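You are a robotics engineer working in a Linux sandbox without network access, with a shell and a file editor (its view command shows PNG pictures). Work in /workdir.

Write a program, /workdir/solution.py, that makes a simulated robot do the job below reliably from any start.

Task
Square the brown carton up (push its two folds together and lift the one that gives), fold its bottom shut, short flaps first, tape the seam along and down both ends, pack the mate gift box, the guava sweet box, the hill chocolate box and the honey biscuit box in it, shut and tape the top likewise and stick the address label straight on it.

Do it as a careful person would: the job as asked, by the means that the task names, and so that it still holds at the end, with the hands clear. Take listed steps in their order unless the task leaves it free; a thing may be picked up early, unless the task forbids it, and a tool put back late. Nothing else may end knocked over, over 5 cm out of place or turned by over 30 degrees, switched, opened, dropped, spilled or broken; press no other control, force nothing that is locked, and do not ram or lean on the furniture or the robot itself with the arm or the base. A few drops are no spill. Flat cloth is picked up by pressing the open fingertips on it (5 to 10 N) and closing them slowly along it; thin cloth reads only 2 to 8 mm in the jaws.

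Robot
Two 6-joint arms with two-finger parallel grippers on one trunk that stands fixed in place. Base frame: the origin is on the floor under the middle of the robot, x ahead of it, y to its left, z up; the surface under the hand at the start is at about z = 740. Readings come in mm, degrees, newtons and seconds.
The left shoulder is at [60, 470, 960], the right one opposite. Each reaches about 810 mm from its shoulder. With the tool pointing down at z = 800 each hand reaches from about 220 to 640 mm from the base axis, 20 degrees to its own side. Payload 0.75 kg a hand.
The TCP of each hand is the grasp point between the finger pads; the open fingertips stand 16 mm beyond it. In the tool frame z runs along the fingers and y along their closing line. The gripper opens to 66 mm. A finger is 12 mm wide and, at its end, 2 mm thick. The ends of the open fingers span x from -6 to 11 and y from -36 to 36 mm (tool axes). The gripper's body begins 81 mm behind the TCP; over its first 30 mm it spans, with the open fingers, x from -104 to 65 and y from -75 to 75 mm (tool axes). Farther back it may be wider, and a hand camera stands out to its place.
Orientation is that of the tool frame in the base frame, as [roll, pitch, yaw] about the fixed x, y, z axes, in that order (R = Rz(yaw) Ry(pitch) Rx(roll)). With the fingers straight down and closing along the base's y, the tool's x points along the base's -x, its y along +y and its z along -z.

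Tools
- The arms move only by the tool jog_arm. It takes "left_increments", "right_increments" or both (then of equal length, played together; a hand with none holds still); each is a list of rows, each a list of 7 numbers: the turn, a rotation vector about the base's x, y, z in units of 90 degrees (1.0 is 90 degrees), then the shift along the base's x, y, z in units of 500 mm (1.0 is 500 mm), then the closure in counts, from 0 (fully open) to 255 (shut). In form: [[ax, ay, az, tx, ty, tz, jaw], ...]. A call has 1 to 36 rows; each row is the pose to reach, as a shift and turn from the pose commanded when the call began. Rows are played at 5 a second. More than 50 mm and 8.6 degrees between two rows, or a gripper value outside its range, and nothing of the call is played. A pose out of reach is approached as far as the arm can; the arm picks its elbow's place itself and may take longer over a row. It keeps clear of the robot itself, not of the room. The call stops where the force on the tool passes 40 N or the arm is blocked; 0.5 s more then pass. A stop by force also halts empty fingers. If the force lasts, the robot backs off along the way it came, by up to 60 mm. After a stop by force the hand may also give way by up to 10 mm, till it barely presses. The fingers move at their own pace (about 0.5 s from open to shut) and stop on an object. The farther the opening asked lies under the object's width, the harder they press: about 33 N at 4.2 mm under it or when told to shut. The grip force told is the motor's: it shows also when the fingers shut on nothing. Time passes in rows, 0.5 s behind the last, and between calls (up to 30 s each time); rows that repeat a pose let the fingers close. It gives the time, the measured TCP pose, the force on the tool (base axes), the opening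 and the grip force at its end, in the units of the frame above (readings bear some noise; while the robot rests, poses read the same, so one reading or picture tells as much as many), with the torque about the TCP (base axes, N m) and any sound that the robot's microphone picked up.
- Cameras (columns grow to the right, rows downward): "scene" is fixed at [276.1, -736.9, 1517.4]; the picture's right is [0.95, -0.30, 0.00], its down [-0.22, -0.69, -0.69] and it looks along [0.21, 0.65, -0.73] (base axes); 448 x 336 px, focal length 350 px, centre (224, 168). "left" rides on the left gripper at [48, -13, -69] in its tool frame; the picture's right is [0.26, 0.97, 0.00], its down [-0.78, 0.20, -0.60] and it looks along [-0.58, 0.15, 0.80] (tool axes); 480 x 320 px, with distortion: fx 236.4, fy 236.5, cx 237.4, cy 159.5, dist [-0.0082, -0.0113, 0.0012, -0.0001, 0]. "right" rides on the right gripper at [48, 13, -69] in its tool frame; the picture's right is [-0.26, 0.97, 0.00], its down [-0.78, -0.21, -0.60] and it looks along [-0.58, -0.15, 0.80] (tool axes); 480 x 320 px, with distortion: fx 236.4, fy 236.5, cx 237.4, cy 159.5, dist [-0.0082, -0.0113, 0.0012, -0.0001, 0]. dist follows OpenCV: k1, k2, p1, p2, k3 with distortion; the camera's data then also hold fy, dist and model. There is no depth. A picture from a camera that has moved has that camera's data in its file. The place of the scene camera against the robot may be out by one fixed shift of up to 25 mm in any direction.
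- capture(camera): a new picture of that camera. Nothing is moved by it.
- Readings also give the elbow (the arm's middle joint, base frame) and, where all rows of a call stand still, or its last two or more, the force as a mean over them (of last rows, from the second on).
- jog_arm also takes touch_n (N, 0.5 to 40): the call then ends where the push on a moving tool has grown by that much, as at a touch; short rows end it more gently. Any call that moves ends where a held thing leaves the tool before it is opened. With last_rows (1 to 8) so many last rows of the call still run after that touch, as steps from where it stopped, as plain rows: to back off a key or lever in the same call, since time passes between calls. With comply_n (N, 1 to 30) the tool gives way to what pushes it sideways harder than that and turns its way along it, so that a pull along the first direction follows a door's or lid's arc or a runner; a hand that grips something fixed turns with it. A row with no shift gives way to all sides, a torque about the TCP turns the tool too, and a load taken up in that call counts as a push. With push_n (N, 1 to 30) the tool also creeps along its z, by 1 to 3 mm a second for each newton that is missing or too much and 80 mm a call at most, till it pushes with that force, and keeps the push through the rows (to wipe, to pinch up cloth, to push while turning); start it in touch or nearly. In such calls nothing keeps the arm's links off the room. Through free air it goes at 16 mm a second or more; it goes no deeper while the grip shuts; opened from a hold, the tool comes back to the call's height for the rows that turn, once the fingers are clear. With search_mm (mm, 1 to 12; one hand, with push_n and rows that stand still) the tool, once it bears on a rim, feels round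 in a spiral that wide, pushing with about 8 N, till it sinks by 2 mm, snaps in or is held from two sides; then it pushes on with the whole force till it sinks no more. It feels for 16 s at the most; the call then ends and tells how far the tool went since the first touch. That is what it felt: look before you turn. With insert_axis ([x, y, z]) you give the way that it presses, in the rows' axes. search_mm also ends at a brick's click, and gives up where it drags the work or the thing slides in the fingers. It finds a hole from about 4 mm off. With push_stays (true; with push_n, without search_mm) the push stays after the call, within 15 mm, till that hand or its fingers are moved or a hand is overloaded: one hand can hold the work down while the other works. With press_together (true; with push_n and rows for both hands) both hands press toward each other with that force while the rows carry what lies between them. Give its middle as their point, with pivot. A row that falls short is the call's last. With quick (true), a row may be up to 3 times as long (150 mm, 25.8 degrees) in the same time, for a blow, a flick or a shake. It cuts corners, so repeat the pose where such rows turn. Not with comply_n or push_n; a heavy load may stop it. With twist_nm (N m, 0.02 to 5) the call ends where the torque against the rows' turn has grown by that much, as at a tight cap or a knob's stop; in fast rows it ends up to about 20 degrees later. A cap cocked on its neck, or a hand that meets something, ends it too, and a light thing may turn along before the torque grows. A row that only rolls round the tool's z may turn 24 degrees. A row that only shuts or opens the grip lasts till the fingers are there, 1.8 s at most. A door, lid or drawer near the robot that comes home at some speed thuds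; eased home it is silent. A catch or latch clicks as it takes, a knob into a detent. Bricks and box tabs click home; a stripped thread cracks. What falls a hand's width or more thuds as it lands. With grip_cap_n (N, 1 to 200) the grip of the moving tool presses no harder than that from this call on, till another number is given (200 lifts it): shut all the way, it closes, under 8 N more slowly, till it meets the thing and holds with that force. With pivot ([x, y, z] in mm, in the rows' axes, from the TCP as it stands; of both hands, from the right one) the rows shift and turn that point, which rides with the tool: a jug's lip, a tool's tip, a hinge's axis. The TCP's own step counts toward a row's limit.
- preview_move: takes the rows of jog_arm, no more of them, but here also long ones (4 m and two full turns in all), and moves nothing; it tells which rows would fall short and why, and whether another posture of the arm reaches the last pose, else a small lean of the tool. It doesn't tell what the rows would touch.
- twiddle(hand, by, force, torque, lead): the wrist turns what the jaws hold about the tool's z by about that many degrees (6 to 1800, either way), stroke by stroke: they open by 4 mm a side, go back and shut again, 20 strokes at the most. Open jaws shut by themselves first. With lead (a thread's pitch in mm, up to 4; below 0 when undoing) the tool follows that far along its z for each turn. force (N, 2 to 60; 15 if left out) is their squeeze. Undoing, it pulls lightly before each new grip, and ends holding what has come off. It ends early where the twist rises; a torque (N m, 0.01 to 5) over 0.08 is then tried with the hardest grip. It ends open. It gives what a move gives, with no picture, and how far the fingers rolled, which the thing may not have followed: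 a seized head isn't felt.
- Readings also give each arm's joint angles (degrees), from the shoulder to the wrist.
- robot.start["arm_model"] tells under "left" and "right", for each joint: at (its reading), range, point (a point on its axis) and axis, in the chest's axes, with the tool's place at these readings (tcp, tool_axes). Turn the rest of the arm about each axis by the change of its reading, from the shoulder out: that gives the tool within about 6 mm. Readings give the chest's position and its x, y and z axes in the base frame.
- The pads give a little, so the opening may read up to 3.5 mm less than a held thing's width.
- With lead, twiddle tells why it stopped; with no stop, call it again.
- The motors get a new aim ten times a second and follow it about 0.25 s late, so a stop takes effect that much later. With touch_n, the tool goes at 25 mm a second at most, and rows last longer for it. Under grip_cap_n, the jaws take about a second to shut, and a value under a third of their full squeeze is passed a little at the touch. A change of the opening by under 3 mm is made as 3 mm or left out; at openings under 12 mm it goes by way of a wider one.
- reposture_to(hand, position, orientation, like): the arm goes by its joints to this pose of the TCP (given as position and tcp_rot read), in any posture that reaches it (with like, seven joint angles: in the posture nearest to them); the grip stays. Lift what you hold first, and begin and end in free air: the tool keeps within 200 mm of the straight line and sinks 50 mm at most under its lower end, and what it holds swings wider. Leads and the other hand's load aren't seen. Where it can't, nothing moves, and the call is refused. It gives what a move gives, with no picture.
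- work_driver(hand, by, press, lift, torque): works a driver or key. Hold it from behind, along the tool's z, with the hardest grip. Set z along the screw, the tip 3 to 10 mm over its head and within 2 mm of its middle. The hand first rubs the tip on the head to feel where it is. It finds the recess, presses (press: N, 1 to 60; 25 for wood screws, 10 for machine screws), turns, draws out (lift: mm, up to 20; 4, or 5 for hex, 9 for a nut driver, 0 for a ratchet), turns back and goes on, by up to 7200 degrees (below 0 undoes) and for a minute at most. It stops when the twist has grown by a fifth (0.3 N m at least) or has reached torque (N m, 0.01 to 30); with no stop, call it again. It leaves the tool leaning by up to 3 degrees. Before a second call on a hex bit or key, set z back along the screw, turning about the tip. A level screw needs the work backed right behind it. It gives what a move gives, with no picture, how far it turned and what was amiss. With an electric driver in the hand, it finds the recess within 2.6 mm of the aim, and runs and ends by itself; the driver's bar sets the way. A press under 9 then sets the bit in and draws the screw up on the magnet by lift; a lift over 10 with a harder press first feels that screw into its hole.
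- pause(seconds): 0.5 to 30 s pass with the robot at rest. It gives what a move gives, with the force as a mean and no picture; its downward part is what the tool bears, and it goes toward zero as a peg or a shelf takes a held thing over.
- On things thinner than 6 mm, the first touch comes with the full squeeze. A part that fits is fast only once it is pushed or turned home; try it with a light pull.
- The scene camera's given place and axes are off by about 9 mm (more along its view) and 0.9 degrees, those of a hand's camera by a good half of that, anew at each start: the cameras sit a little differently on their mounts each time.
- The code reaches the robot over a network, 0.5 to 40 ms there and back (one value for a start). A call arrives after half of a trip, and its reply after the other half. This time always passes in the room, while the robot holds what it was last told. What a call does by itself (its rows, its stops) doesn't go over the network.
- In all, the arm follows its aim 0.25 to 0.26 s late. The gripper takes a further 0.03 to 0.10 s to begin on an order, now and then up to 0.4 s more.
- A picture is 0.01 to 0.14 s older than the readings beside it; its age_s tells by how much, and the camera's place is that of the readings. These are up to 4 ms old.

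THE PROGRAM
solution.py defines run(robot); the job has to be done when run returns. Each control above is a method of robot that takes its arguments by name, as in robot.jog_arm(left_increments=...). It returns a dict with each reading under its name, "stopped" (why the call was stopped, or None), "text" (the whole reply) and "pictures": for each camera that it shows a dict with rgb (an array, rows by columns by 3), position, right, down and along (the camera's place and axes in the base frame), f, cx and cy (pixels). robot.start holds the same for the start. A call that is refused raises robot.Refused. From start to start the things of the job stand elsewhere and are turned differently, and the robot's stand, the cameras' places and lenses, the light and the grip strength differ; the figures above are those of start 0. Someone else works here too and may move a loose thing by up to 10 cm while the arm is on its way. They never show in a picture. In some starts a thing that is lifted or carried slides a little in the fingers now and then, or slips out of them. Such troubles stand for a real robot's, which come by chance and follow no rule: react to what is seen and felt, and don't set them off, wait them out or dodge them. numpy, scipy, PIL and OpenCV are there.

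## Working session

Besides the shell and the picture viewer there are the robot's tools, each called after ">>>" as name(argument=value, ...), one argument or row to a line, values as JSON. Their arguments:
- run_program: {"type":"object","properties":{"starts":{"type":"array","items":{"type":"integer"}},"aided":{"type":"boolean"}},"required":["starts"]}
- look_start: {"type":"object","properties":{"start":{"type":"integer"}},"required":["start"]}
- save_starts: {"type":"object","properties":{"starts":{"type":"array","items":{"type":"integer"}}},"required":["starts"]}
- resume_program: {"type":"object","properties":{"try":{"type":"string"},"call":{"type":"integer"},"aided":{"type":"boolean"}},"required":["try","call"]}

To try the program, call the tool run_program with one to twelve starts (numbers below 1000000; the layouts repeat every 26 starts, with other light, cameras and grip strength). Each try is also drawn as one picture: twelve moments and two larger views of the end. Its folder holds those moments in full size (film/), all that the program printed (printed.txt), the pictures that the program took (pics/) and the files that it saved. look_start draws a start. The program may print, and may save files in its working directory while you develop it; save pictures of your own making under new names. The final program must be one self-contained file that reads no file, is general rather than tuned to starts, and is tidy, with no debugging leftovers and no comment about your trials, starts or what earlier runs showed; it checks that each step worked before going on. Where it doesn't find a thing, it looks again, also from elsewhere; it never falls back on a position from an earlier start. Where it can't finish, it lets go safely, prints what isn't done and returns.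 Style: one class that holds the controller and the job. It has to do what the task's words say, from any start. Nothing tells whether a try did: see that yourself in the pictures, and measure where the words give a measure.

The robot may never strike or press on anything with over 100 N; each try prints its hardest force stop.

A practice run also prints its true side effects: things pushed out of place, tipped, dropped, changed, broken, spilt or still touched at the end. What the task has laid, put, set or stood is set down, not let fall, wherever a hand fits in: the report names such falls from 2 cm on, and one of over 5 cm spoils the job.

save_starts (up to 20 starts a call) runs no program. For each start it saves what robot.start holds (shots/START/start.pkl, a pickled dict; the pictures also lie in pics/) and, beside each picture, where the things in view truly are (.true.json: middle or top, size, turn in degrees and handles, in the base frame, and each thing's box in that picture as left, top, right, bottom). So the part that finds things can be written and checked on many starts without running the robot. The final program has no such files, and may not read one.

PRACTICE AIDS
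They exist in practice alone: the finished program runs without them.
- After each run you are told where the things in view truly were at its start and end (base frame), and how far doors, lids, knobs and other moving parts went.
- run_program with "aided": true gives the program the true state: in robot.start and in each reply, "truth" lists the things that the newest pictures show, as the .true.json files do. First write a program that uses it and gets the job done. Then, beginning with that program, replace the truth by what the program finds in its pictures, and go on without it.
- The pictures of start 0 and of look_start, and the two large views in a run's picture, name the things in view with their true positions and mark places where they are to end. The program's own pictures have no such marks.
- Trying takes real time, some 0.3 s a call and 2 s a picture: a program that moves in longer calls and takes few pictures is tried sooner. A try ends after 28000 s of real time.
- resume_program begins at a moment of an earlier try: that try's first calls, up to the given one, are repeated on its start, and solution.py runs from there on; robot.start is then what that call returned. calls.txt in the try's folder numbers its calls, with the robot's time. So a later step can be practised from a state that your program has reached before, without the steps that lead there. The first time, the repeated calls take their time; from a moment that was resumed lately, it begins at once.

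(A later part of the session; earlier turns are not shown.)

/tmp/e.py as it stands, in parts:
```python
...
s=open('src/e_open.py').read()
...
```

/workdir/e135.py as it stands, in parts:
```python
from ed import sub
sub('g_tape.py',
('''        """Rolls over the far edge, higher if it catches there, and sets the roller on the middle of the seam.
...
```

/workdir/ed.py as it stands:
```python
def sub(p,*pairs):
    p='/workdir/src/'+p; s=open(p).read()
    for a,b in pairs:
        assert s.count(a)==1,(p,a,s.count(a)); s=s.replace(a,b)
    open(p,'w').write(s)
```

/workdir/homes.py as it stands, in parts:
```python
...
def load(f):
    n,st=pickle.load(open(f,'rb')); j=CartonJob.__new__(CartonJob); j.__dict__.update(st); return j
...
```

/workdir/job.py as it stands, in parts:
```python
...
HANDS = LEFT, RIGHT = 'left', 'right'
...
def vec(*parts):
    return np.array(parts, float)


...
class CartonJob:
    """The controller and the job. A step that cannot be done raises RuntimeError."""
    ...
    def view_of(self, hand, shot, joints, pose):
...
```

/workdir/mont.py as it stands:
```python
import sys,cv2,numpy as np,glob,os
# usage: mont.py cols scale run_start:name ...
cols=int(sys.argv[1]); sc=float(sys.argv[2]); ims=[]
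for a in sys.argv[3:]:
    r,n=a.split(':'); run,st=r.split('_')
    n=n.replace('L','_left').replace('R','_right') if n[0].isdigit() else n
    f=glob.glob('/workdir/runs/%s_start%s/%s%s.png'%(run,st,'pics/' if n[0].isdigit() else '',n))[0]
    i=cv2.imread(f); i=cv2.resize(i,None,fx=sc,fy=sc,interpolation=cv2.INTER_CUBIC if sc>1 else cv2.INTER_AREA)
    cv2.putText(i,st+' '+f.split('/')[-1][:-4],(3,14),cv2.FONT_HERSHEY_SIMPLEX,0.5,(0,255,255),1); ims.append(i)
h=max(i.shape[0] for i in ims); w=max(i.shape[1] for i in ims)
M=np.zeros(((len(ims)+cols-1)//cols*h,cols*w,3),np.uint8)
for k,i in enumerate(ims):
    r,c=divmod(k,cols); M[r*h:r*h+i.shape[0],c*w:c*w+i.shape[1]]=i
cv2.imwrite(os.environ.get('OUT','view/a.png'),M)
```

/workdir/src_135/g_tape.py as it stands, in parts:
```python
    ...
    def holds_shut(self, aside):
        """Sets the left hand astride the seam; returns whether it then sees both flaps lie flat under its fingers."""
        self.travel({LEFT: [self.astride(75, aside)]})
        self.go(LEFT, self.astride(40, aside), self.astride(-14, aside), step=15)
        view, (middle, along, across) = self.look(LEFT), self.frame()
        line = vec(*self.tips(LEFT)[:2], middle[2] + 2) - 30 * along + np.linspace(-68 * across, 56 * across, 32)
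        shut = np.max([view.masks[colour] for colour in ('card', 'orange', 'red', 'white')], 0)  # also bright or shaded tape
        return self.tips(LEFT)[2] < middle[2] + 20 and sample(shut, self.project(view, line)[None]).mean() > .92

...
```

View /workdir/view/x.png

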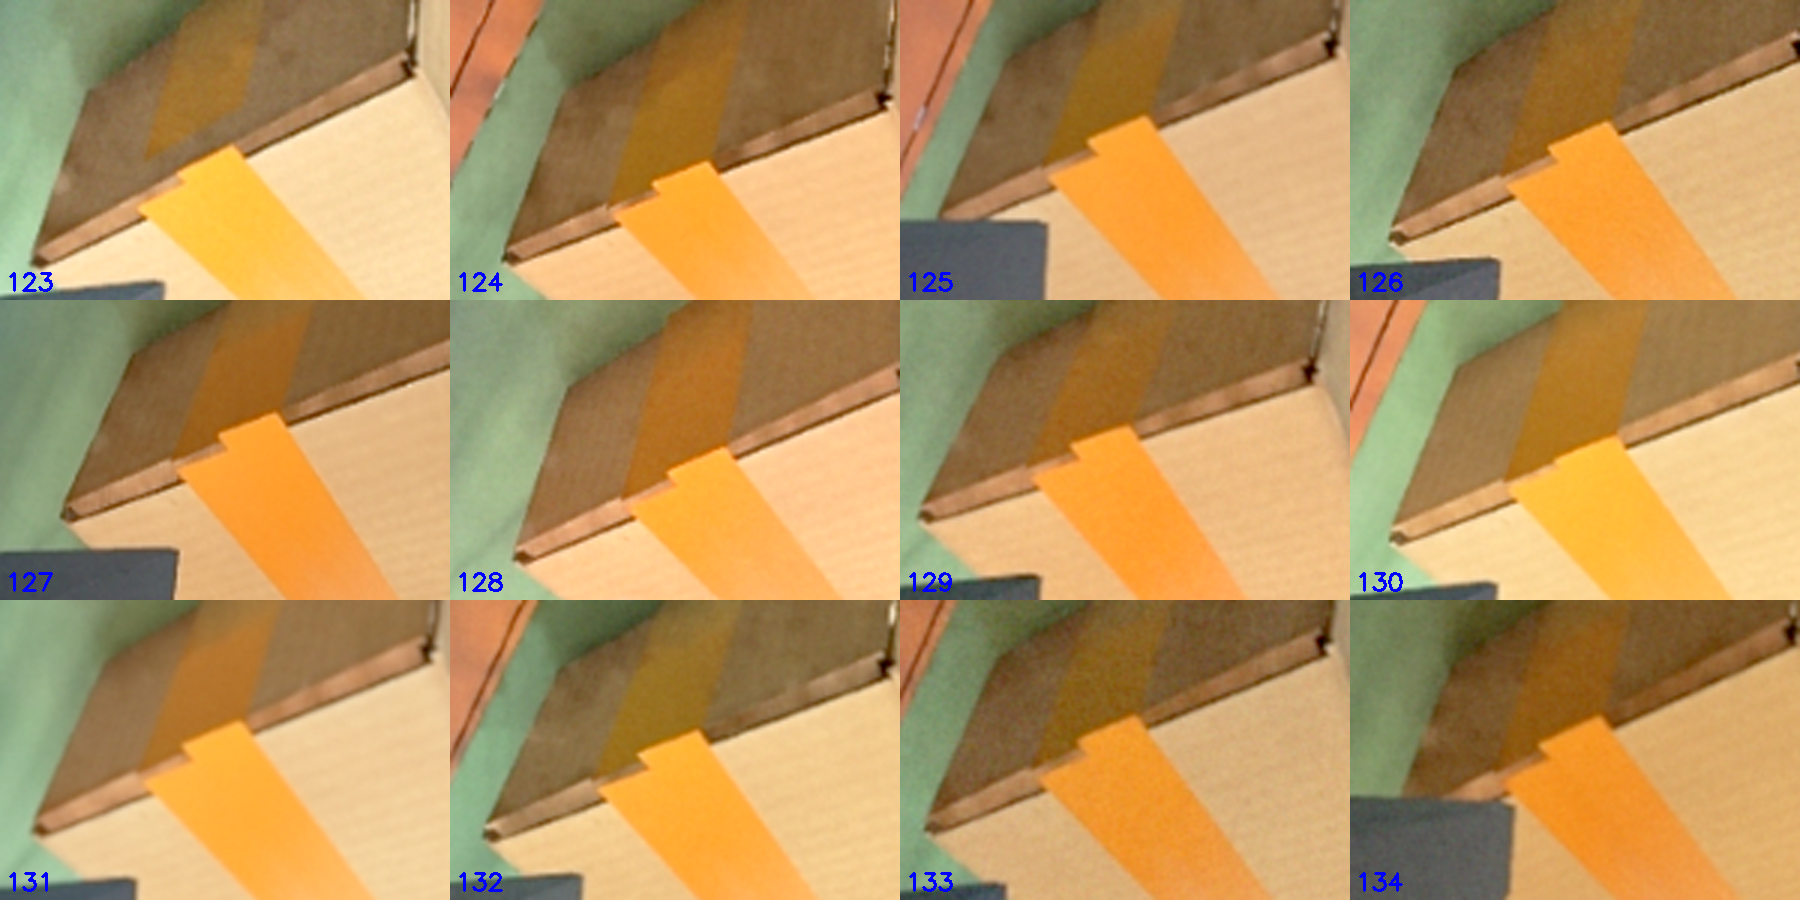

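View /workdir/view/y.png

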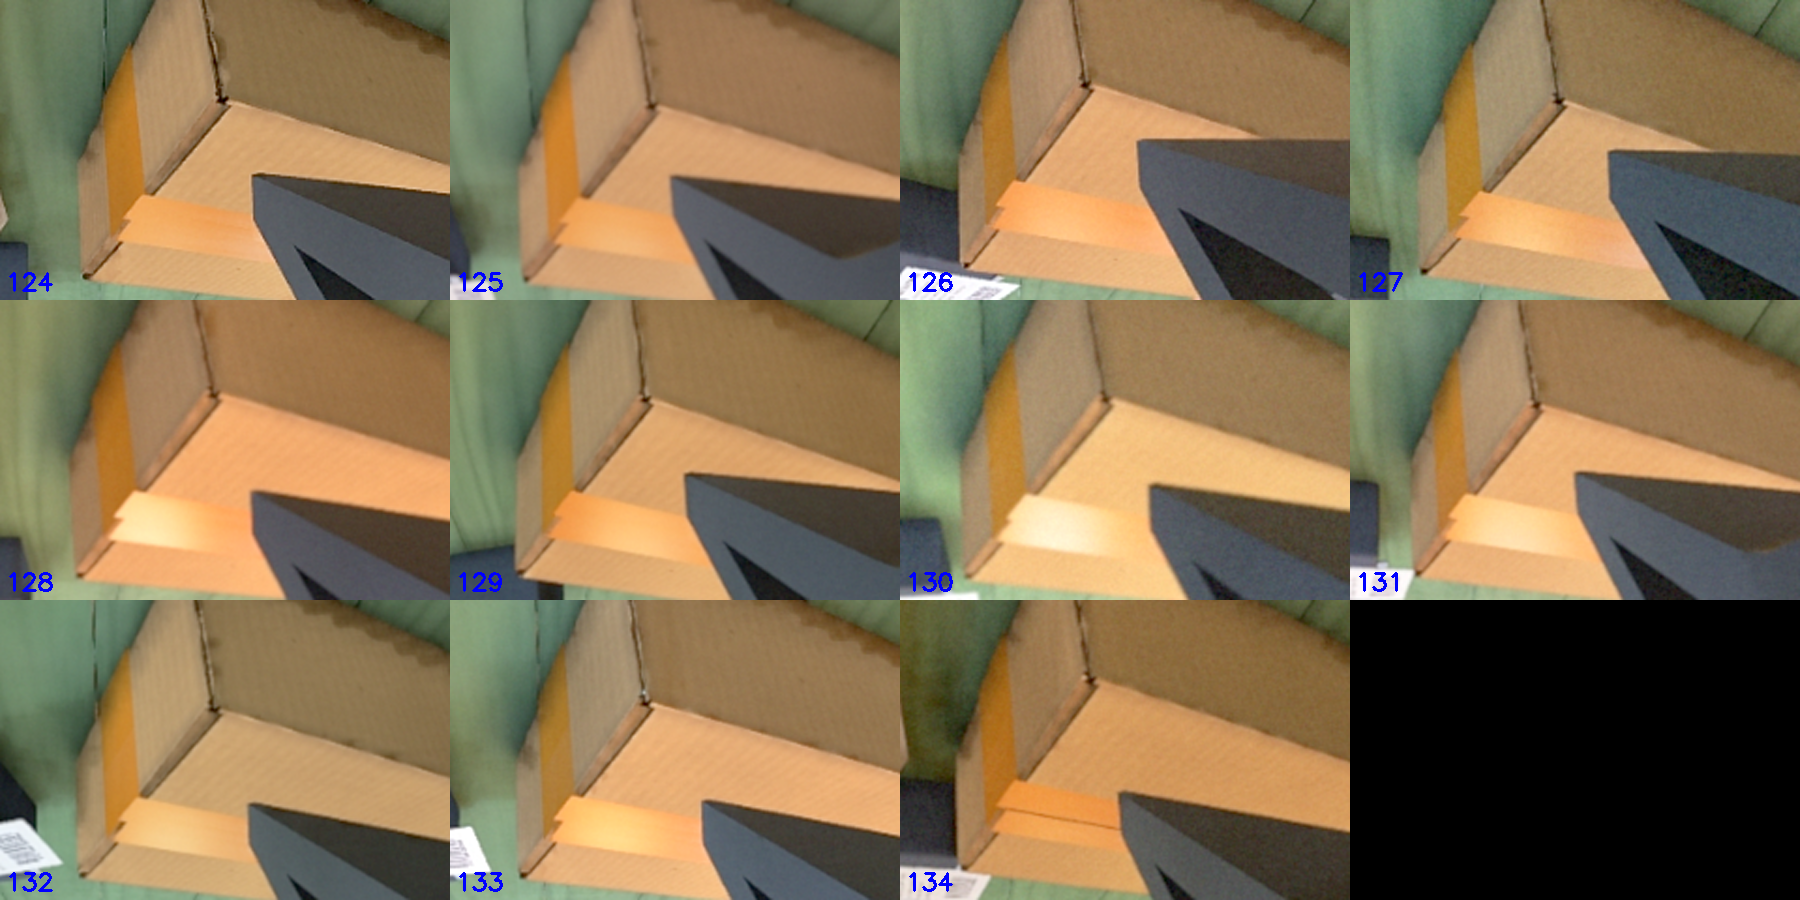

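```bash
cd /workdir; python - <<'EOF'
import cv2,numpy as np,json,job
from job import *
j=CartonJob.__new__(CartonJob)
j.table_tint={h:vec(-.25,-.17) for h in HANDS}
j.project=lambda v,p,*a: np.zeros((len(p),2)); j.camera=lambda v:(vec(400,0,1000),np.eye(3))
for n in (332,346,360,369,382,385,409,412,434,437,460,464):
    f='runs/135_start123/pics/%03d_left'%n; d=json.load(open(f+'.json')); d['rgb']=cv2.imread(f+'.png')[...,::-1].copy()
    v=j.view_of(LEFT,d,None,(np.zeros(3),np.eye(3),66))
    if n in (385,412,437,464):
        row=lambda cs: np.max([v.masks[c] for c in cs],0)[40:75,130:370].mean()
        print(n,'as is %.2f'%row(('card','orange','red','white')),'with yellow %.2f'%row(('card','orange','yellow','red','white')))
EOF
cat > e136.py <<'EOF'
from ed import sub
sub('g_tape.py',("""for colour in ('card', 'orange', 'red', 'white')], 0)  # also bright or shaded tape""","""for colour in ('card', 'orange', 'yellow', 'red', 'white')], 0)  # or tape in any light"""))
EOF
PYTHONPATH=. python e136.py; sh build.sh; diff job.py job_135.py; python -c "import job"
```

```text
385 as is 0.72 with yellow 1.00
412 as is 0.71 with yellow 1.00
437 as is 0.70 with yellow 1.00
464 as is 0.70 with yellow 1.00
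1652c1652
<         shut = np.max([view.masks[colour] for colour in ('card', 'orange', 'yellow', 'red', 'white')], 0)  # or tape in any light
---
>         shut = np.max([view.masks[colour] for colour in ('card', 'orange', 'red', 'white')], 0)  # also bright or shaded tape
```

```bash
cd /workdir; cp job.py job_136.py; cp job.py solution.py
```

```text
(no output)
```

>>> run_program(
  starts=[123,135,136,137],
)

```text
start 123: the program ran to its end; ended at 574 s after 359 calls; force stops 0; side effects: none; picture: runs/136_start123/film.png
truly, at the start (base frame, mm): brown carton middle [408.0, -221.0, 742.0], turned -66.0 degrees; mate gift box middle [266.0, 100.0, 760.0], turned 93.0 degrees; brown carton inside top [367.0, -240.0, 828.0], turned -66.0 degrees; guava sweet box middle [317.0, -18.0, 757.0], turned 32.0 degrees; hill chocolate box middle [373.0, 202.0, 753.0], turned 66.0 degrees; honey biscuit box middle [446.0, -3.0, 760.0], turned -9.0 degrees; address label middle [594.0, -27.0, 815.0], turned -120.0 degrees; brown carton back wall middle [478.0, -376.0, 752.0], turned to 178.0 degrees (shut 90.0, open 0.0); brown carton back bottom flap middle [392.0, -415.0, 752.0], turned to 0.0 degrees (shut 90.0, open 0.0); brown carton back top flap middle [563.0, -337.0, 752.0], turned to 0.0 degrees (shut 90.0, open 0.0); red tape gun middle [467.0, -589.0, 769.0], turned 25.0 degrees; brown carton front bottom flap middle [323.0, -260.0, 742.0], turned to 0.0 degrees (shut 90.0, open 0.0); brown carton left wall middle [394.0, -189.0, 749.0], turned to 2.0 degrees (shut 90.0, open 0.0); brown carton left bottom flap middle [312.0, -226.0, 749.0], turned to 0.0 degrees (shut 90.0, open 0.0); brown carton front top flap middle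 [494.0, -183.0, 742.0], turned to 0.0 degrees (shut 90.0, open 0.0); brown carton left top flap middle [476.0, -152.0, 749.0], turned to 0.0 degrees (shut 90.0, open 0.0)
truly, at the end (base frame, mm): brown carton middle [392.0, -22.0, 792.0], turned -20.0 degrees; address label middle [378.0, -57.0, 845.0], turned -110.0 degrees; brown carton back top flap middle [353.0, -146.0, 843.0], turned to 90.2 degrees (shut 90.0, open 0.0); brown carton back wall middle [338.0, -187.0, 792.0], turned to 92.2 degrees (shut 90.0, open 0.0); brown carton right top flap middle [438.0, -133.0, 839.0], turned to 90.0 degrees (shut 90.0, open 0.0); brown carton left top flap middle [292.0, -76.0, 839.0], turned to 90.0 degrees (shut 90.0, open 0.0); brown carton front top flap middle [377.0, -62.0, 843.0], turned to 90.3 degrees (shut 90.0, open 0.0); brown carton right wall middle [479.0, -147.0, 792.0], turned to 87.8 degrees (shut 90.0, open 0.0); brown carton left wall middle [251.0, -62.0, 792.0], turned to 87.8 degrees (shut 90.0, open 0.0)
truly, parts that move: brown carton back wall turns from 90 (shut) to 0 (open) degrees: 178 at the start, 45 to 178 on the way, 92.2 at the end; brown carton back bottom flap turns from 90 (shut) to 0 (open) degrees: 0 at the start, -4.7 to 90.2 on the way, 90 at the end; brown carton back top flap turns from 90 (shut) to 0 (open) degrees: 0 at the start, -1.7 to 90.3 on the way, 90.2 at the end; brown carton front bottom flap turns from 90 (shut) to 0 (open) degrees: 0 at the start, -5.3 to 90.2 on the way, 90 at the end; brown carton left wall turns from 90 (shut) to 0 (open) degrees: 2 at the start, 2 to 135 on the way, 87.8 at the end; brown carton left bottom flap turns from 90 (shut) to 0 (open) degrees: 0 at the start, 0 to 103.6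 on the way, 89.7 at the end; brown carton front top flap turns from 90 (shut) to 0 (open) degrees: 0 at the start, -0.1 to 90.3 on the way, 90.3 at the end; brown carton left top flap turns from 90 (shut) to 0 (open) degrees: 0 at the start, 0 to 102.2 on the way, 90 at the end
The carton is packed, taped and labelled.

start 135: the program ran to its end; ended at 528 s after 323 calls; force stops 0; side effects: none; picture: runs/136_start135/film.png
truly, at the start (base frame, mm): brown carton middle [379.0, -136.0, 742.0], turned -87.0 degrees; mate gift box middle [461.0, 54.0, 760.0], turned 5.0 degrees; brown carton inside top [335.0, -138.0, 828.0], turned -87.0 degrees; guava sweet box middle [477.0, 296.0, 757.0], turned -6.0 degrees; hill chocolate box middle [331.0, 128.0, 753.0], turned 149.0 degrees; honey biscuit box middle [307.0, 262.0, 760.0], turned 112.0 degrees; address label middle [641.0, 112.0, 815.0], turned -60.0 degrees; brown carton left bottom flap middle [288.0, -105.0, 749.0], turned to 0.0 degrees (shut 90.0, open 0.0); brown carton left wall middle [378.0, -101.0, 749.0], turned to 2.0 degrees (shut 90.0, open 0.0); brown carton front bottom flap middle [286.0, -140.0, 742.0], turned to 0.0 degrees (shut 90.0, open 0.0); brown carton left top flap middle [468.0, -97.0, 749.0], turned to 0.0 degrees (shut 90.0, open 0.0); brown carton front top flap middle [473.0, -132.0, 742.0], turned to 0.0 degrees (shut 90.0, open 0.0); brown carton back bottom flap middle [293.0, -310.0, 752.0], turned to 0.0 degrees (shut 90.0, open 0.0); brown carton back wall middle [387.0, -306.0, 752.0], turned to 178.0 degrees (shut 90.0, open 0.0); label feeder middle [663.0, 125.0, 777.0], turned -60.0 degrees; brown carton back top flap middle [481.0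, -302.0, 752.0], turned to 0.0 degrees (shut 90.0, open 0.0)
truly, at the end (base frame, mm): brown carton middle [405.0, 5.0, 792.0], turned -18.0 degrees; address label middle [394.0, -34.0, 845.0], turned -109.0 degrees; brown carton back top flap middle [370.0, -121.0, 843.0], turned to 90.2 degrees (shut 90.0, open 0.0); brown carton back wall middle [357.0, -162.0, 792.0], turned to 92.2 degrees (shut 90.0, open 0.0); brown carton front top flap middle [392.0, -36.0, 843.0], turned to 90.3 degrees (shut 90.0, open 0.0); brown carton right top flap middle [455.0, -105.0, 839.0], turned to 90.0 degrees (shut 90.0, open 0.0); brown carton left top flap middle [307.0, -53.0, 839.0], turned to 90.0 degrees (shut 90.0, open 0.0); brown carton left wall middle [265.0, -41.0, 792.0], turned to 87.8 degrees (shut 90.0, open 0.0); brown carton right wall middle [497.0, -117.0, 792.0], turned to 87.8 degrees (shut 90.0, open 0.0); red tape gun middle [447.0, -562.0, 769.0], turned 17.0 degrees
truly, parts that move: brown carton left bottom flap turns from 90 (shut) to 0 (open) degrees: 0 at the start, 0 to 111.8 on the way, 89.7 at the end; brown carton left wall turns from 90 (shut) to 0 (open) degrees: 2 at the start, 2 to 135 on the way, 87.8 at the end; brown carton front bottom flap turns from 90 (shut) to 0 (open) degrees: 0 at the start, -5.3 to 90.2 on the way, 90 at the end; brown carton left top flap turns from 90 (shut) to 0 (open) degrees: 0 at the start, -1.1 to 100 on the way, 90 at the end; brown carton front top flap turns from 90 (shut) to 0 (open) degrees: 0 at the start, 0 to 90.3 on the way, 90.3 at the end; brown carton back bottom flap turns from 90 (shut) to 0 (open) degrees: 0 at the start, -4.9 to 90.3 on the way, 90 at the end; brown carton back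 wall turns from 90 (shut) to 0 (open) degrees: 178 at the start, 45 to 178 on the way, 92.2 at the end; brown carton back top flap turns from 90 (shut) to 0 (open) degrees: 0 at the start, -0.1 to 90.3 on the way, 90.2 at the end
The carton is packed, taped and labelled.

start 136: the program ran to its end; ended at 581 s after 370 calls; force stops 1, the hardest at 40 N; side effects: none; picture: runs/136_start136/film.png
truly, at the start (base frame, mm): brown carton middle [370.0, -215.0, 742.0], turned -90.0 degrees; mate gift box middle [280.0, -25.0, 760.0], turned 0.0 degrees; brown carton inside top [325.0, -215.0, 828.0], turned -90.0 degrees; guava sweet box middle [307.0, 71.0, 757.0], turned -127.0 degrees; hill chocolate box middle [415.0, -25.0, 753.0], turned 0.0 degrees; honey biscuit box middle [456.0, 152.0, 760.0], turned 101.0 degrees; address label middle [540.0, 30.0, 815.0], turned -90.0 degrees; label feeder middle [566.0, 30.0, 777.0], turned -90.0 degrees; brown carton left wall middle [370.0, -180.0, 749.0], turned to 2.0 degrees (shut 90.0, open 0.0); brown carton left bottom flap middle [280.0, -180.0, 749.0], turned to 0.0 degrees (shut 90.0, open 0.0); brown carton left top flap middle [460.0, -180.0, 749.0], turned to 0.0 degrees (shut 90.0, open 0.0); brown carton front top flap middle [464.0, -215.0, 742.0], turned to 0.0 degrees (shut 90.0, open 0.0); brown carton back wall middle [370.0, -385.0, 752.0], turned to 178.0 degrees (shut 90.0, open 0.0); brown carton front bottom flap middle [276.0, -215.0, 742.0], turned to 0.0 degrees (shut 90.0, open 0.0); brown carton back top flap middle [464.0, -385.0, 752.0], turned to 0.0 degrees (shut 90.0, open 0.0); brown carton back bottom flap middle [276.0, -385.0, 752.0], turned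 to 0.0 degrees (shut 90.0, open 0.0)
truly, at the end (base frame, mm): brown carton middle [406.0, -22.0, 792.0], turned -22.0 degrees; address label middle [394.0, -55.0, 845.0], turned -110.0 degrees; brown carton back top flap middle [364.0, -146.0, 843.0], turned to 90.2 degrees (shut 90.0, open 0.0); brown carton back wall middle [348.0, -186.0, 792.0], turned to 92.2 degrees (shut 90.0, open 0.0); brown carton right top flap middle [450.0, -134.0, 839.0], turned to 89.9 degrees (shut 90.0, open 0.0); brown carton front top flap middle [390.0, -62.0, 843.0], turned to 90.2 degrees (shut 90.0, open 0.0); brown carton left top flap middle [304.0, -73.0, 839.0], turned to 89.9 degrees (shut 90.0, open 0.0); brown carton right wall middle [490.0, -149.0, 792.0], turned to 87.8 degrees (shut 90.0, open 0.0); brown carton left wall middle [264.0, -59.0, 792.0], turned to 87.8 degrees (shut 90.0, open 0.0)
truly, parts that move: brown carton left wall turns from 90 (shut) to 0 (open) degrees: 2 at the start, 2 to 135 on the way, 87.8 at the end; brown carton left bottom flap turns from 90 (shut) to 0 (open) degrees: 0 at the start, 0 to 104.8 on the way, 89.7 at the end; brown carton left top flap turns from 90 (shut) to 0 (open) degrees: 0 at the start, -0.8 to 99.4 on the way, 89.9 at the end; brown carton front top flap turns from 90 (shut) to 0 (open) degrees: 0 at the start, -0.4 to 90.2 on the way, 90.2 at the end; brown carton back wall turns from 90 (shut) to 0 (open) degrees: 178 at the start, 45 to 178 on the way, 92.2 at the end; brown carton front bottom flap turns from 90 (shut) to 0 (open) degrees: 0 at the start, -3.7 to 90 on the way, 90 at the end; brown carton back top flap turns from 90 (shut) to 0 (open) degrees: 0 at the start, -26.9 to 90.3 on the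 way, 90.2 at the end; brown carton back bottom flap turns from 90 (shut) to 0 (open) degrees: 0 at the start, -3.8 to 90.1 on the way, 90 at the end
The carton is packed, taped and labelled.

start 137: the program ran to its end; ended at 712 s after 380 calls; force stops 0; side effects: none; picture: runs/136_start137/film.png
truly, at the start (base frame, mm): brown carton middle [439.0, -205.0, 742.0], turned -92.0 degrees; mate gift box middle [318.0, -27.0, 760.0], turned -4.0 degrees; brown carton inside top [394.0, -203.0, 828.0], turned -92.0 degrees; guava sweet box middle [358.0, 186.0, 757.0], turned -2.0 degrees; hill chocolate box middle [471.0, 8.0, 753.0], turned -81.0 degrees; honey biscuit box middle [355.0, 84.0, 760.0], turned 12.0 degrees; address label middle [572.0, 84.0, 815.0], turned -86.0 degrees; brown carton left bottom flap middle [350.0, -167.0, 749.0], turned to 0.0 degrees (shut 90.0, open 0.0); brown carton front bottom flap middle [345.0, -202.0, 742.0], turned to 0.0 degrees (shut 90.0, open 0.0); brown carton left wall middle [440.0, -170.0, 749.0], turned to 2.0 degrees (shut 90.0, open 0.0); brown carton left top flap middle [530.0, -173.0, 749.0], turned to 0.0 degrees (shut 90.0, open 0.0); brown carton back bottom flap middle [339.0, -371.0, 752.0], turned to 0.0 degrees (shut 90.0, open 0.0); brown carton front top flap middle [533.0, -208.0, 742.0], turned to 0.0 degrees (shut 90.0, open 0.0); brown carton back wall middle [433.0, -374.0, 752.0], turned to 178.0 degrees (shut 90.0, open 0.0); brown carton back top flap middle [527.0, -378.0, 752.0], turned to 0.0 degrees (shut 90.0, open 0.0); label feeder middle [598.0, 86.0, 777.0], turned -86.0 degrees
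truly, at the end (base frame, mm): brown carton middle [441.0, -32.0, 876.0], turned 158.0 degrees; mate gift box middle [583.0, 242.0, 760.0], turned -104.0 degrees; brown carton inside top [408.0, -113.0, 921.0], turned 158.0 degrees; guava sweet box middle [358.0, 186.0, 757.0], turned -2.0 degrees; hill chocolate box middle [340.0, 285.0, 753.0], turned -14.0 degrees; honey biscuit box middle [481.0, 213.0, 760.0], turned 76.0 degrees; address label middle [572.0, 84.0, 815.0], turned -86.0 degrees; brown carton back bottom flap middle [386.0, -151.0, 927.0], turned to 90.2 degrees (shut 90.0, open 0.0); brown carton back wall middle [370.0, -191.0, 876.0], turned to 92.3 degrees (shut 90.0, open 0.0); brown carton left bottom flap middle [479.0, -140.0, 923.0], turned to 90.0 degrees (shut 90.0, open 0.0); brown carton right bottom flap middle [332.0, -83.0, 923.0], turned to 90.0 degrees (shut 90.0, open 0.0); brown carton front bottom flap middle [425.0, -72.0, 927.0], turned to 90.3 degrees (shut 90.0, open 0.0); brown carton left wall middle [518.0, -158.0, 876.0], turned to 87.7 degrees (shut 90.0, open 0.0)
truly, parts that move: brown carton left bottom flap turns from 90 (shut) to 0 (open) degrees: 0 at the start, -0.5 to 102.4 on the way, 90 at the end; brown carton front bottom flap turns from 90 (shut) to 0 (open) degrees: 0 at the start, -6.2 to 90.3 on the way, 90.3 at the end; brown carton left wall turns from 90 (shut) to 0 (open) degrees: 2 at the start, 2 to 135 on the way, 87.7 at the end; brown carton left top flap turns from 90 (shut) to 0 (open) degrees: 0 at the start, 0 to 0 on the way, 0 at the end; brown carton back bottom flap turns from 90 (shut) to 0 (open) degrees: 0 at the start, -5.8 to 90.3 on the way, 90.2 at the end; brown carton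 front top flap turns from 90 (shut) to 0 (open) degrees: 0 at the start, -0.2 to 1.7 on the way, 0.5 at the end; brown carton back wall turns from 90 (shut) to 0 (open) degrees: 178 at the start, 45 to 178 on the way, 92.3 at the end; brown carton back top flap turns from 90 (shut) to 0 (open) degrees: 0 at the start, 0 to 6.6 on the way, 0.3 at the end
Stopped: the tape does not lie all along the seam. Not done: tape the bottom, turn it over, pack the boxes, fold the short top flaps, fold the long top flaps, tape the top, stick the label on.
```

```bash
cd /workdir; python seq.py 136 123 135 136 137; L=$(ls runs/136_start137/pics | grep left.png | awk -F_ '$1>=160 {print "136_137:"$1"L"}' | head -24 | tr '\n' ' '); OUT=view/x.png python mont.py 6 .64 $L; awk '$1>=155{printf "%s:%s:%s ",$1,$2,substr($4,1,1)}' runs/136_start137/calls.txt | cut -c1-1500
```

```text
123 L L L L L L R L R L R L R L R L R R 162L:s L 178L:s 195L:bot L R 207R:fbot L R L L L L L R L R R 335L:S L 349L:S 364L:top L R 375R:ftop L R L R
135 L L R L R L R L R L R R 124L:s L 140L:s 155L:bot L R 168R:fbot L R L L L L L R L R R 295L:S L 309L:S 324L:top L R 336R:ftop L R L R
136 L L L R L R L L R L R L R L R L R L R R 166L:s L 181L:s 184L:s 200L:bot L R 212R:fbot L R 250L:top L L L L R L R R 338L:S L 352L:S 365L:top L R 377R:ftop L R L R
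137 L L L R L R L R L R L R L R R 145L:s L 160L:s L R R 199L:s L 213L:s 216L:s L R R 254L:s L 269L:s 272L:s L R L R R 315L:s L 338L:s L R L R R 378L:s L 393L:s 396L:s L R L R
155:261.0:c 156:262.6:j 157:263.4:j 158:264.1:j 159:265.3:j 160:266.0:j 161:268.0:j 162:270.3:j 163:271.6:j 164:279.5:j 165:281.0:j 166:281.0:c 167:284.0:j 168:285.9:j 169:286.0:c 170:287.6:j 171:288.7:j 172:290.6:j 173:292.0:j 174:293.5:j 175:294.9:j 176:296.0:j 177:300.8:j 178:305.9:j 179:306.0:c 180:307.9:j 181:309.8:j 182:309.8:c 183:312.9:j 184:314.3:j 185:318.8:j 186:320.0:j 187:320.9:j 188:321.9:j 189:322.8:j 190:326.6:j 191:330.5:j 192:333.5:j 193:336.6:j 194:337.8:j 195:345.7:j 196:347.7:j 197:348.6:j 198:350.8:j 199:352.5:j 200:353.9:j 201:357.7:j 202:357.7:c 203:357.8:c 204:359.2:j 205:363.0:j 206:363.1:c 207:364.6:j 208:365.6:j 209:366.7:j 210:367.5:j 211:369.6:j 212:372.1:j 213:372.8:j 214:380.8:j 215:382.6:j 216:382.6:c 217:385.6:j 218:387.5:j 219:387.5:c 220:389.6:j 221:390.7:j 222:392.7:j 223:394.0:j 224:395.6:j 225:396.9:j 226:398.1:j 227:402.8:j 228:408.8:j 229:408.8:c 230:410.7:j 231:412.6:j 232:412.6:c 233:415.7:j 234:417.1:j 235:421.8:j 236:423.1:j 237:424.0:j 238:425.0:j 239:425.9:j 240:429.9:j 241:433.8:j 242:436.6:j 243:439.7:j 244:440.9:j 245:448.8:j 246:450.5:j 247:451.4:j 248:453.6:j 249:455.4:j 250:456.7:j 251:460.5:j 252:460.6:c 253:460.7:c 254:462.1:j 255:465.2:j 256:466.1:j 257:468.7:j 258:470.8:j 259:473.9:j 260:473.9:c 261:474.0:c 262:478.4:j 263:478.5:c 264:480.0:j 265:481.0:j 266:482.1:j 267:484.1:j 268:486.6:j 269:487.9:j 270:495.8:j 271:497.1:j 272:497.1:c 273:500.1:j 274:502.0:j 275:502.1:c 276:503.9:j 277:504.9:j 278:506.8:j 279:508.1:j 
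```

View /workdir/view/all.png

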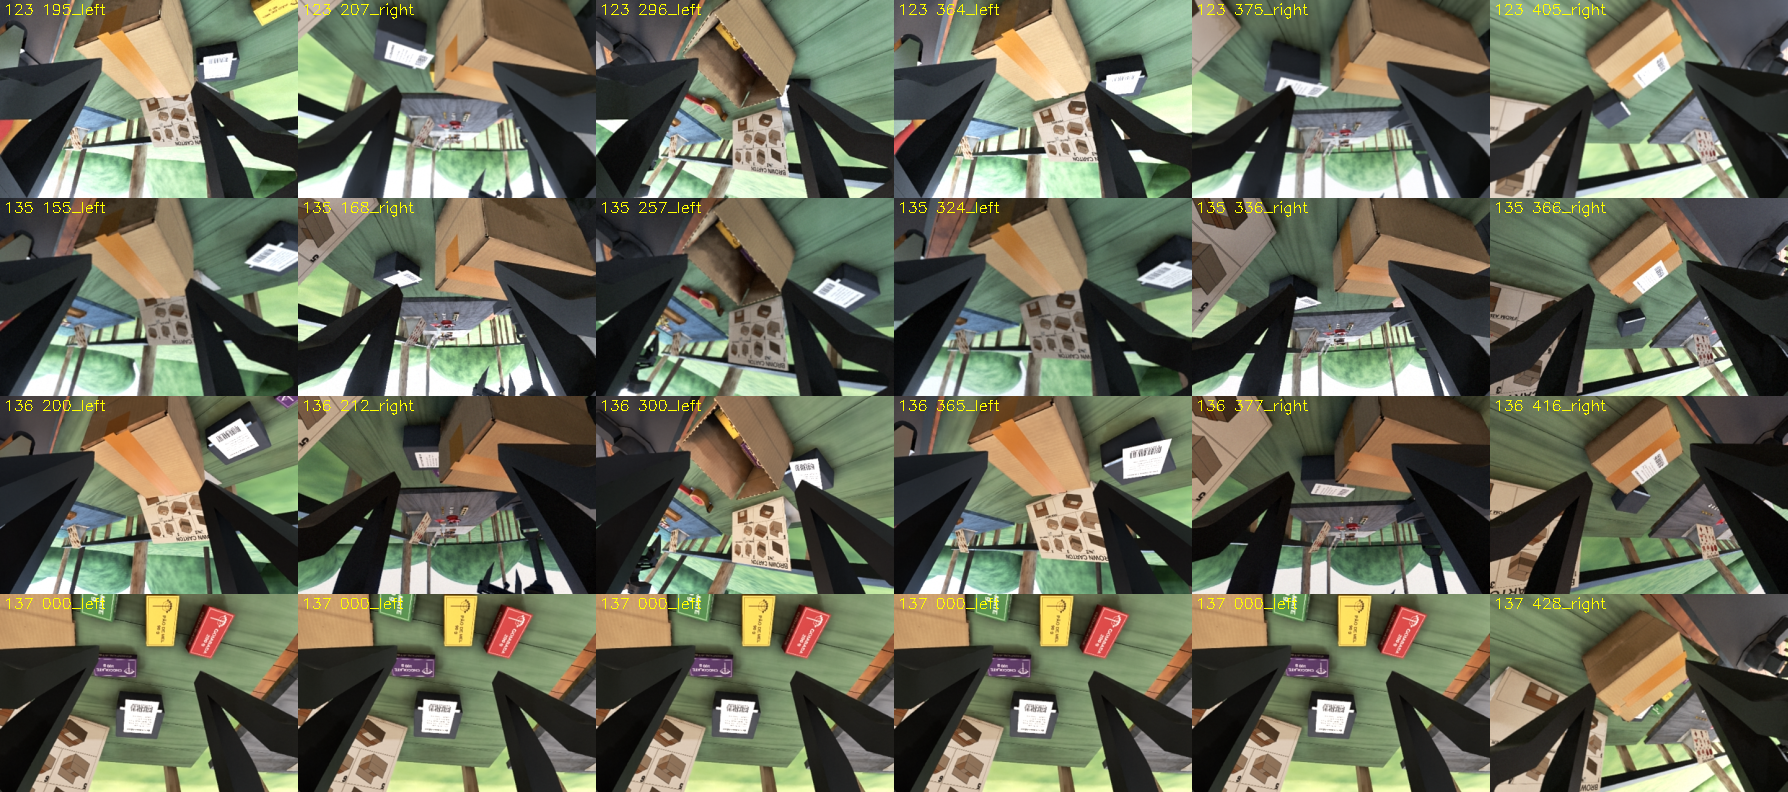

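View /workdir/view/x.png

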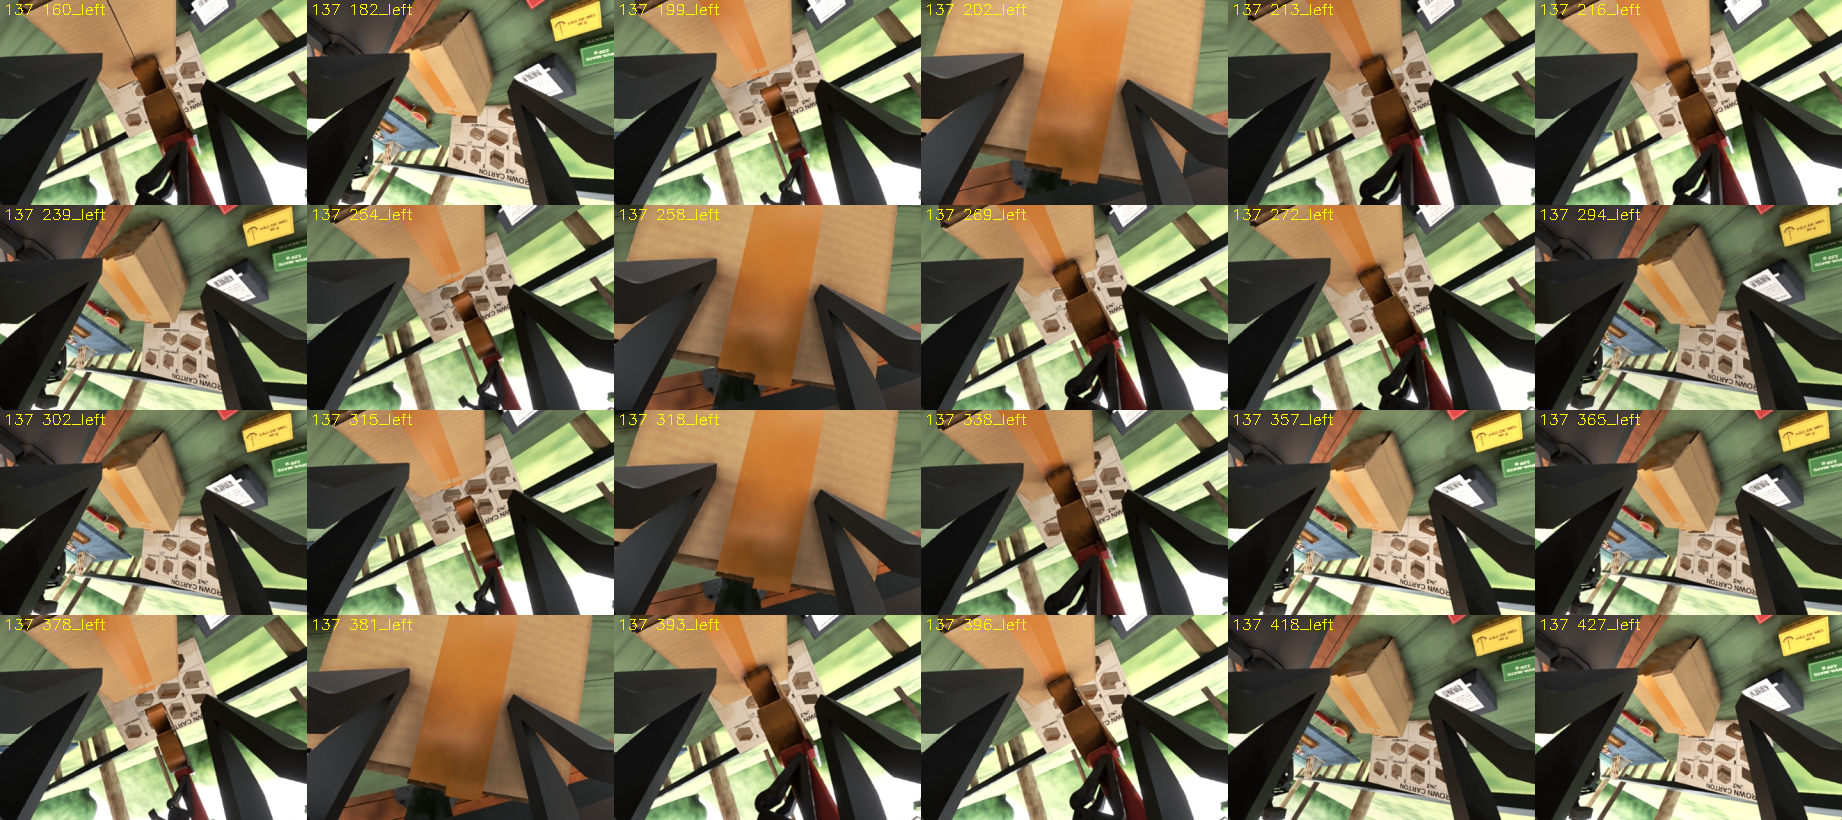

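```bash
cd /workdir; python - <<'EOF'
import cv2,numpy as np
def crop(s,n,x0,x1,y0,y1):
    im=cv2.imread('runs/136_start%d/pics/%s.png'%(s,n))[y0:y1,x0:x1].astype(float)
    im=255*(im/255)**.7
    g=im.mean(2,keepdims=True); im=np.uint8(np.clip(g+(im-g)*1.8,0,255))
    im=cv2.resize(im,(510,340),interpolation=cv2.INTER_CUBIC); cv2.putText(im,'%d %s'%(s,n),(5,330),0,.8,(255,0,0),2); return im
a=[crop(123,'364_left',110,260,0,100),crop(135,'324_left',110,260,0,100),crop(136,'365_left',110,260,0,100),
   crop(137,'199_left',150,300,40,140),crop(137,'378_left',150,300,40,140),crop(137,'428_right',130,370,60,220)]
cv2.imwrite('view/x.png',np.vstack([np.hstack(a[:3]),np.hstack(a[3:])]))
EOF
cmp solution.py job_136.py && echo identical; grep -c "^class " solution.py; grep -n "open(\|/workdir\|truth" solution.py
```

```text
identical
1
```

View /workdir/view/x.png

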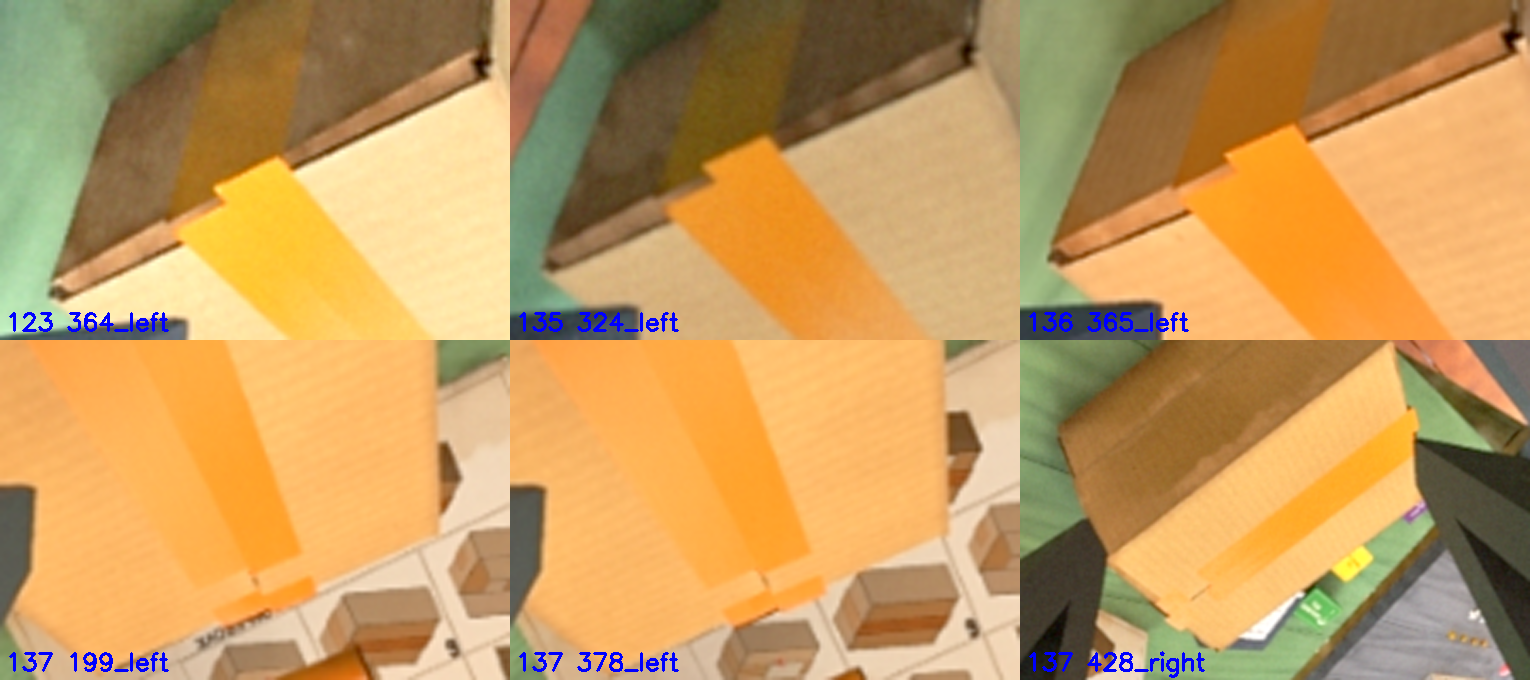

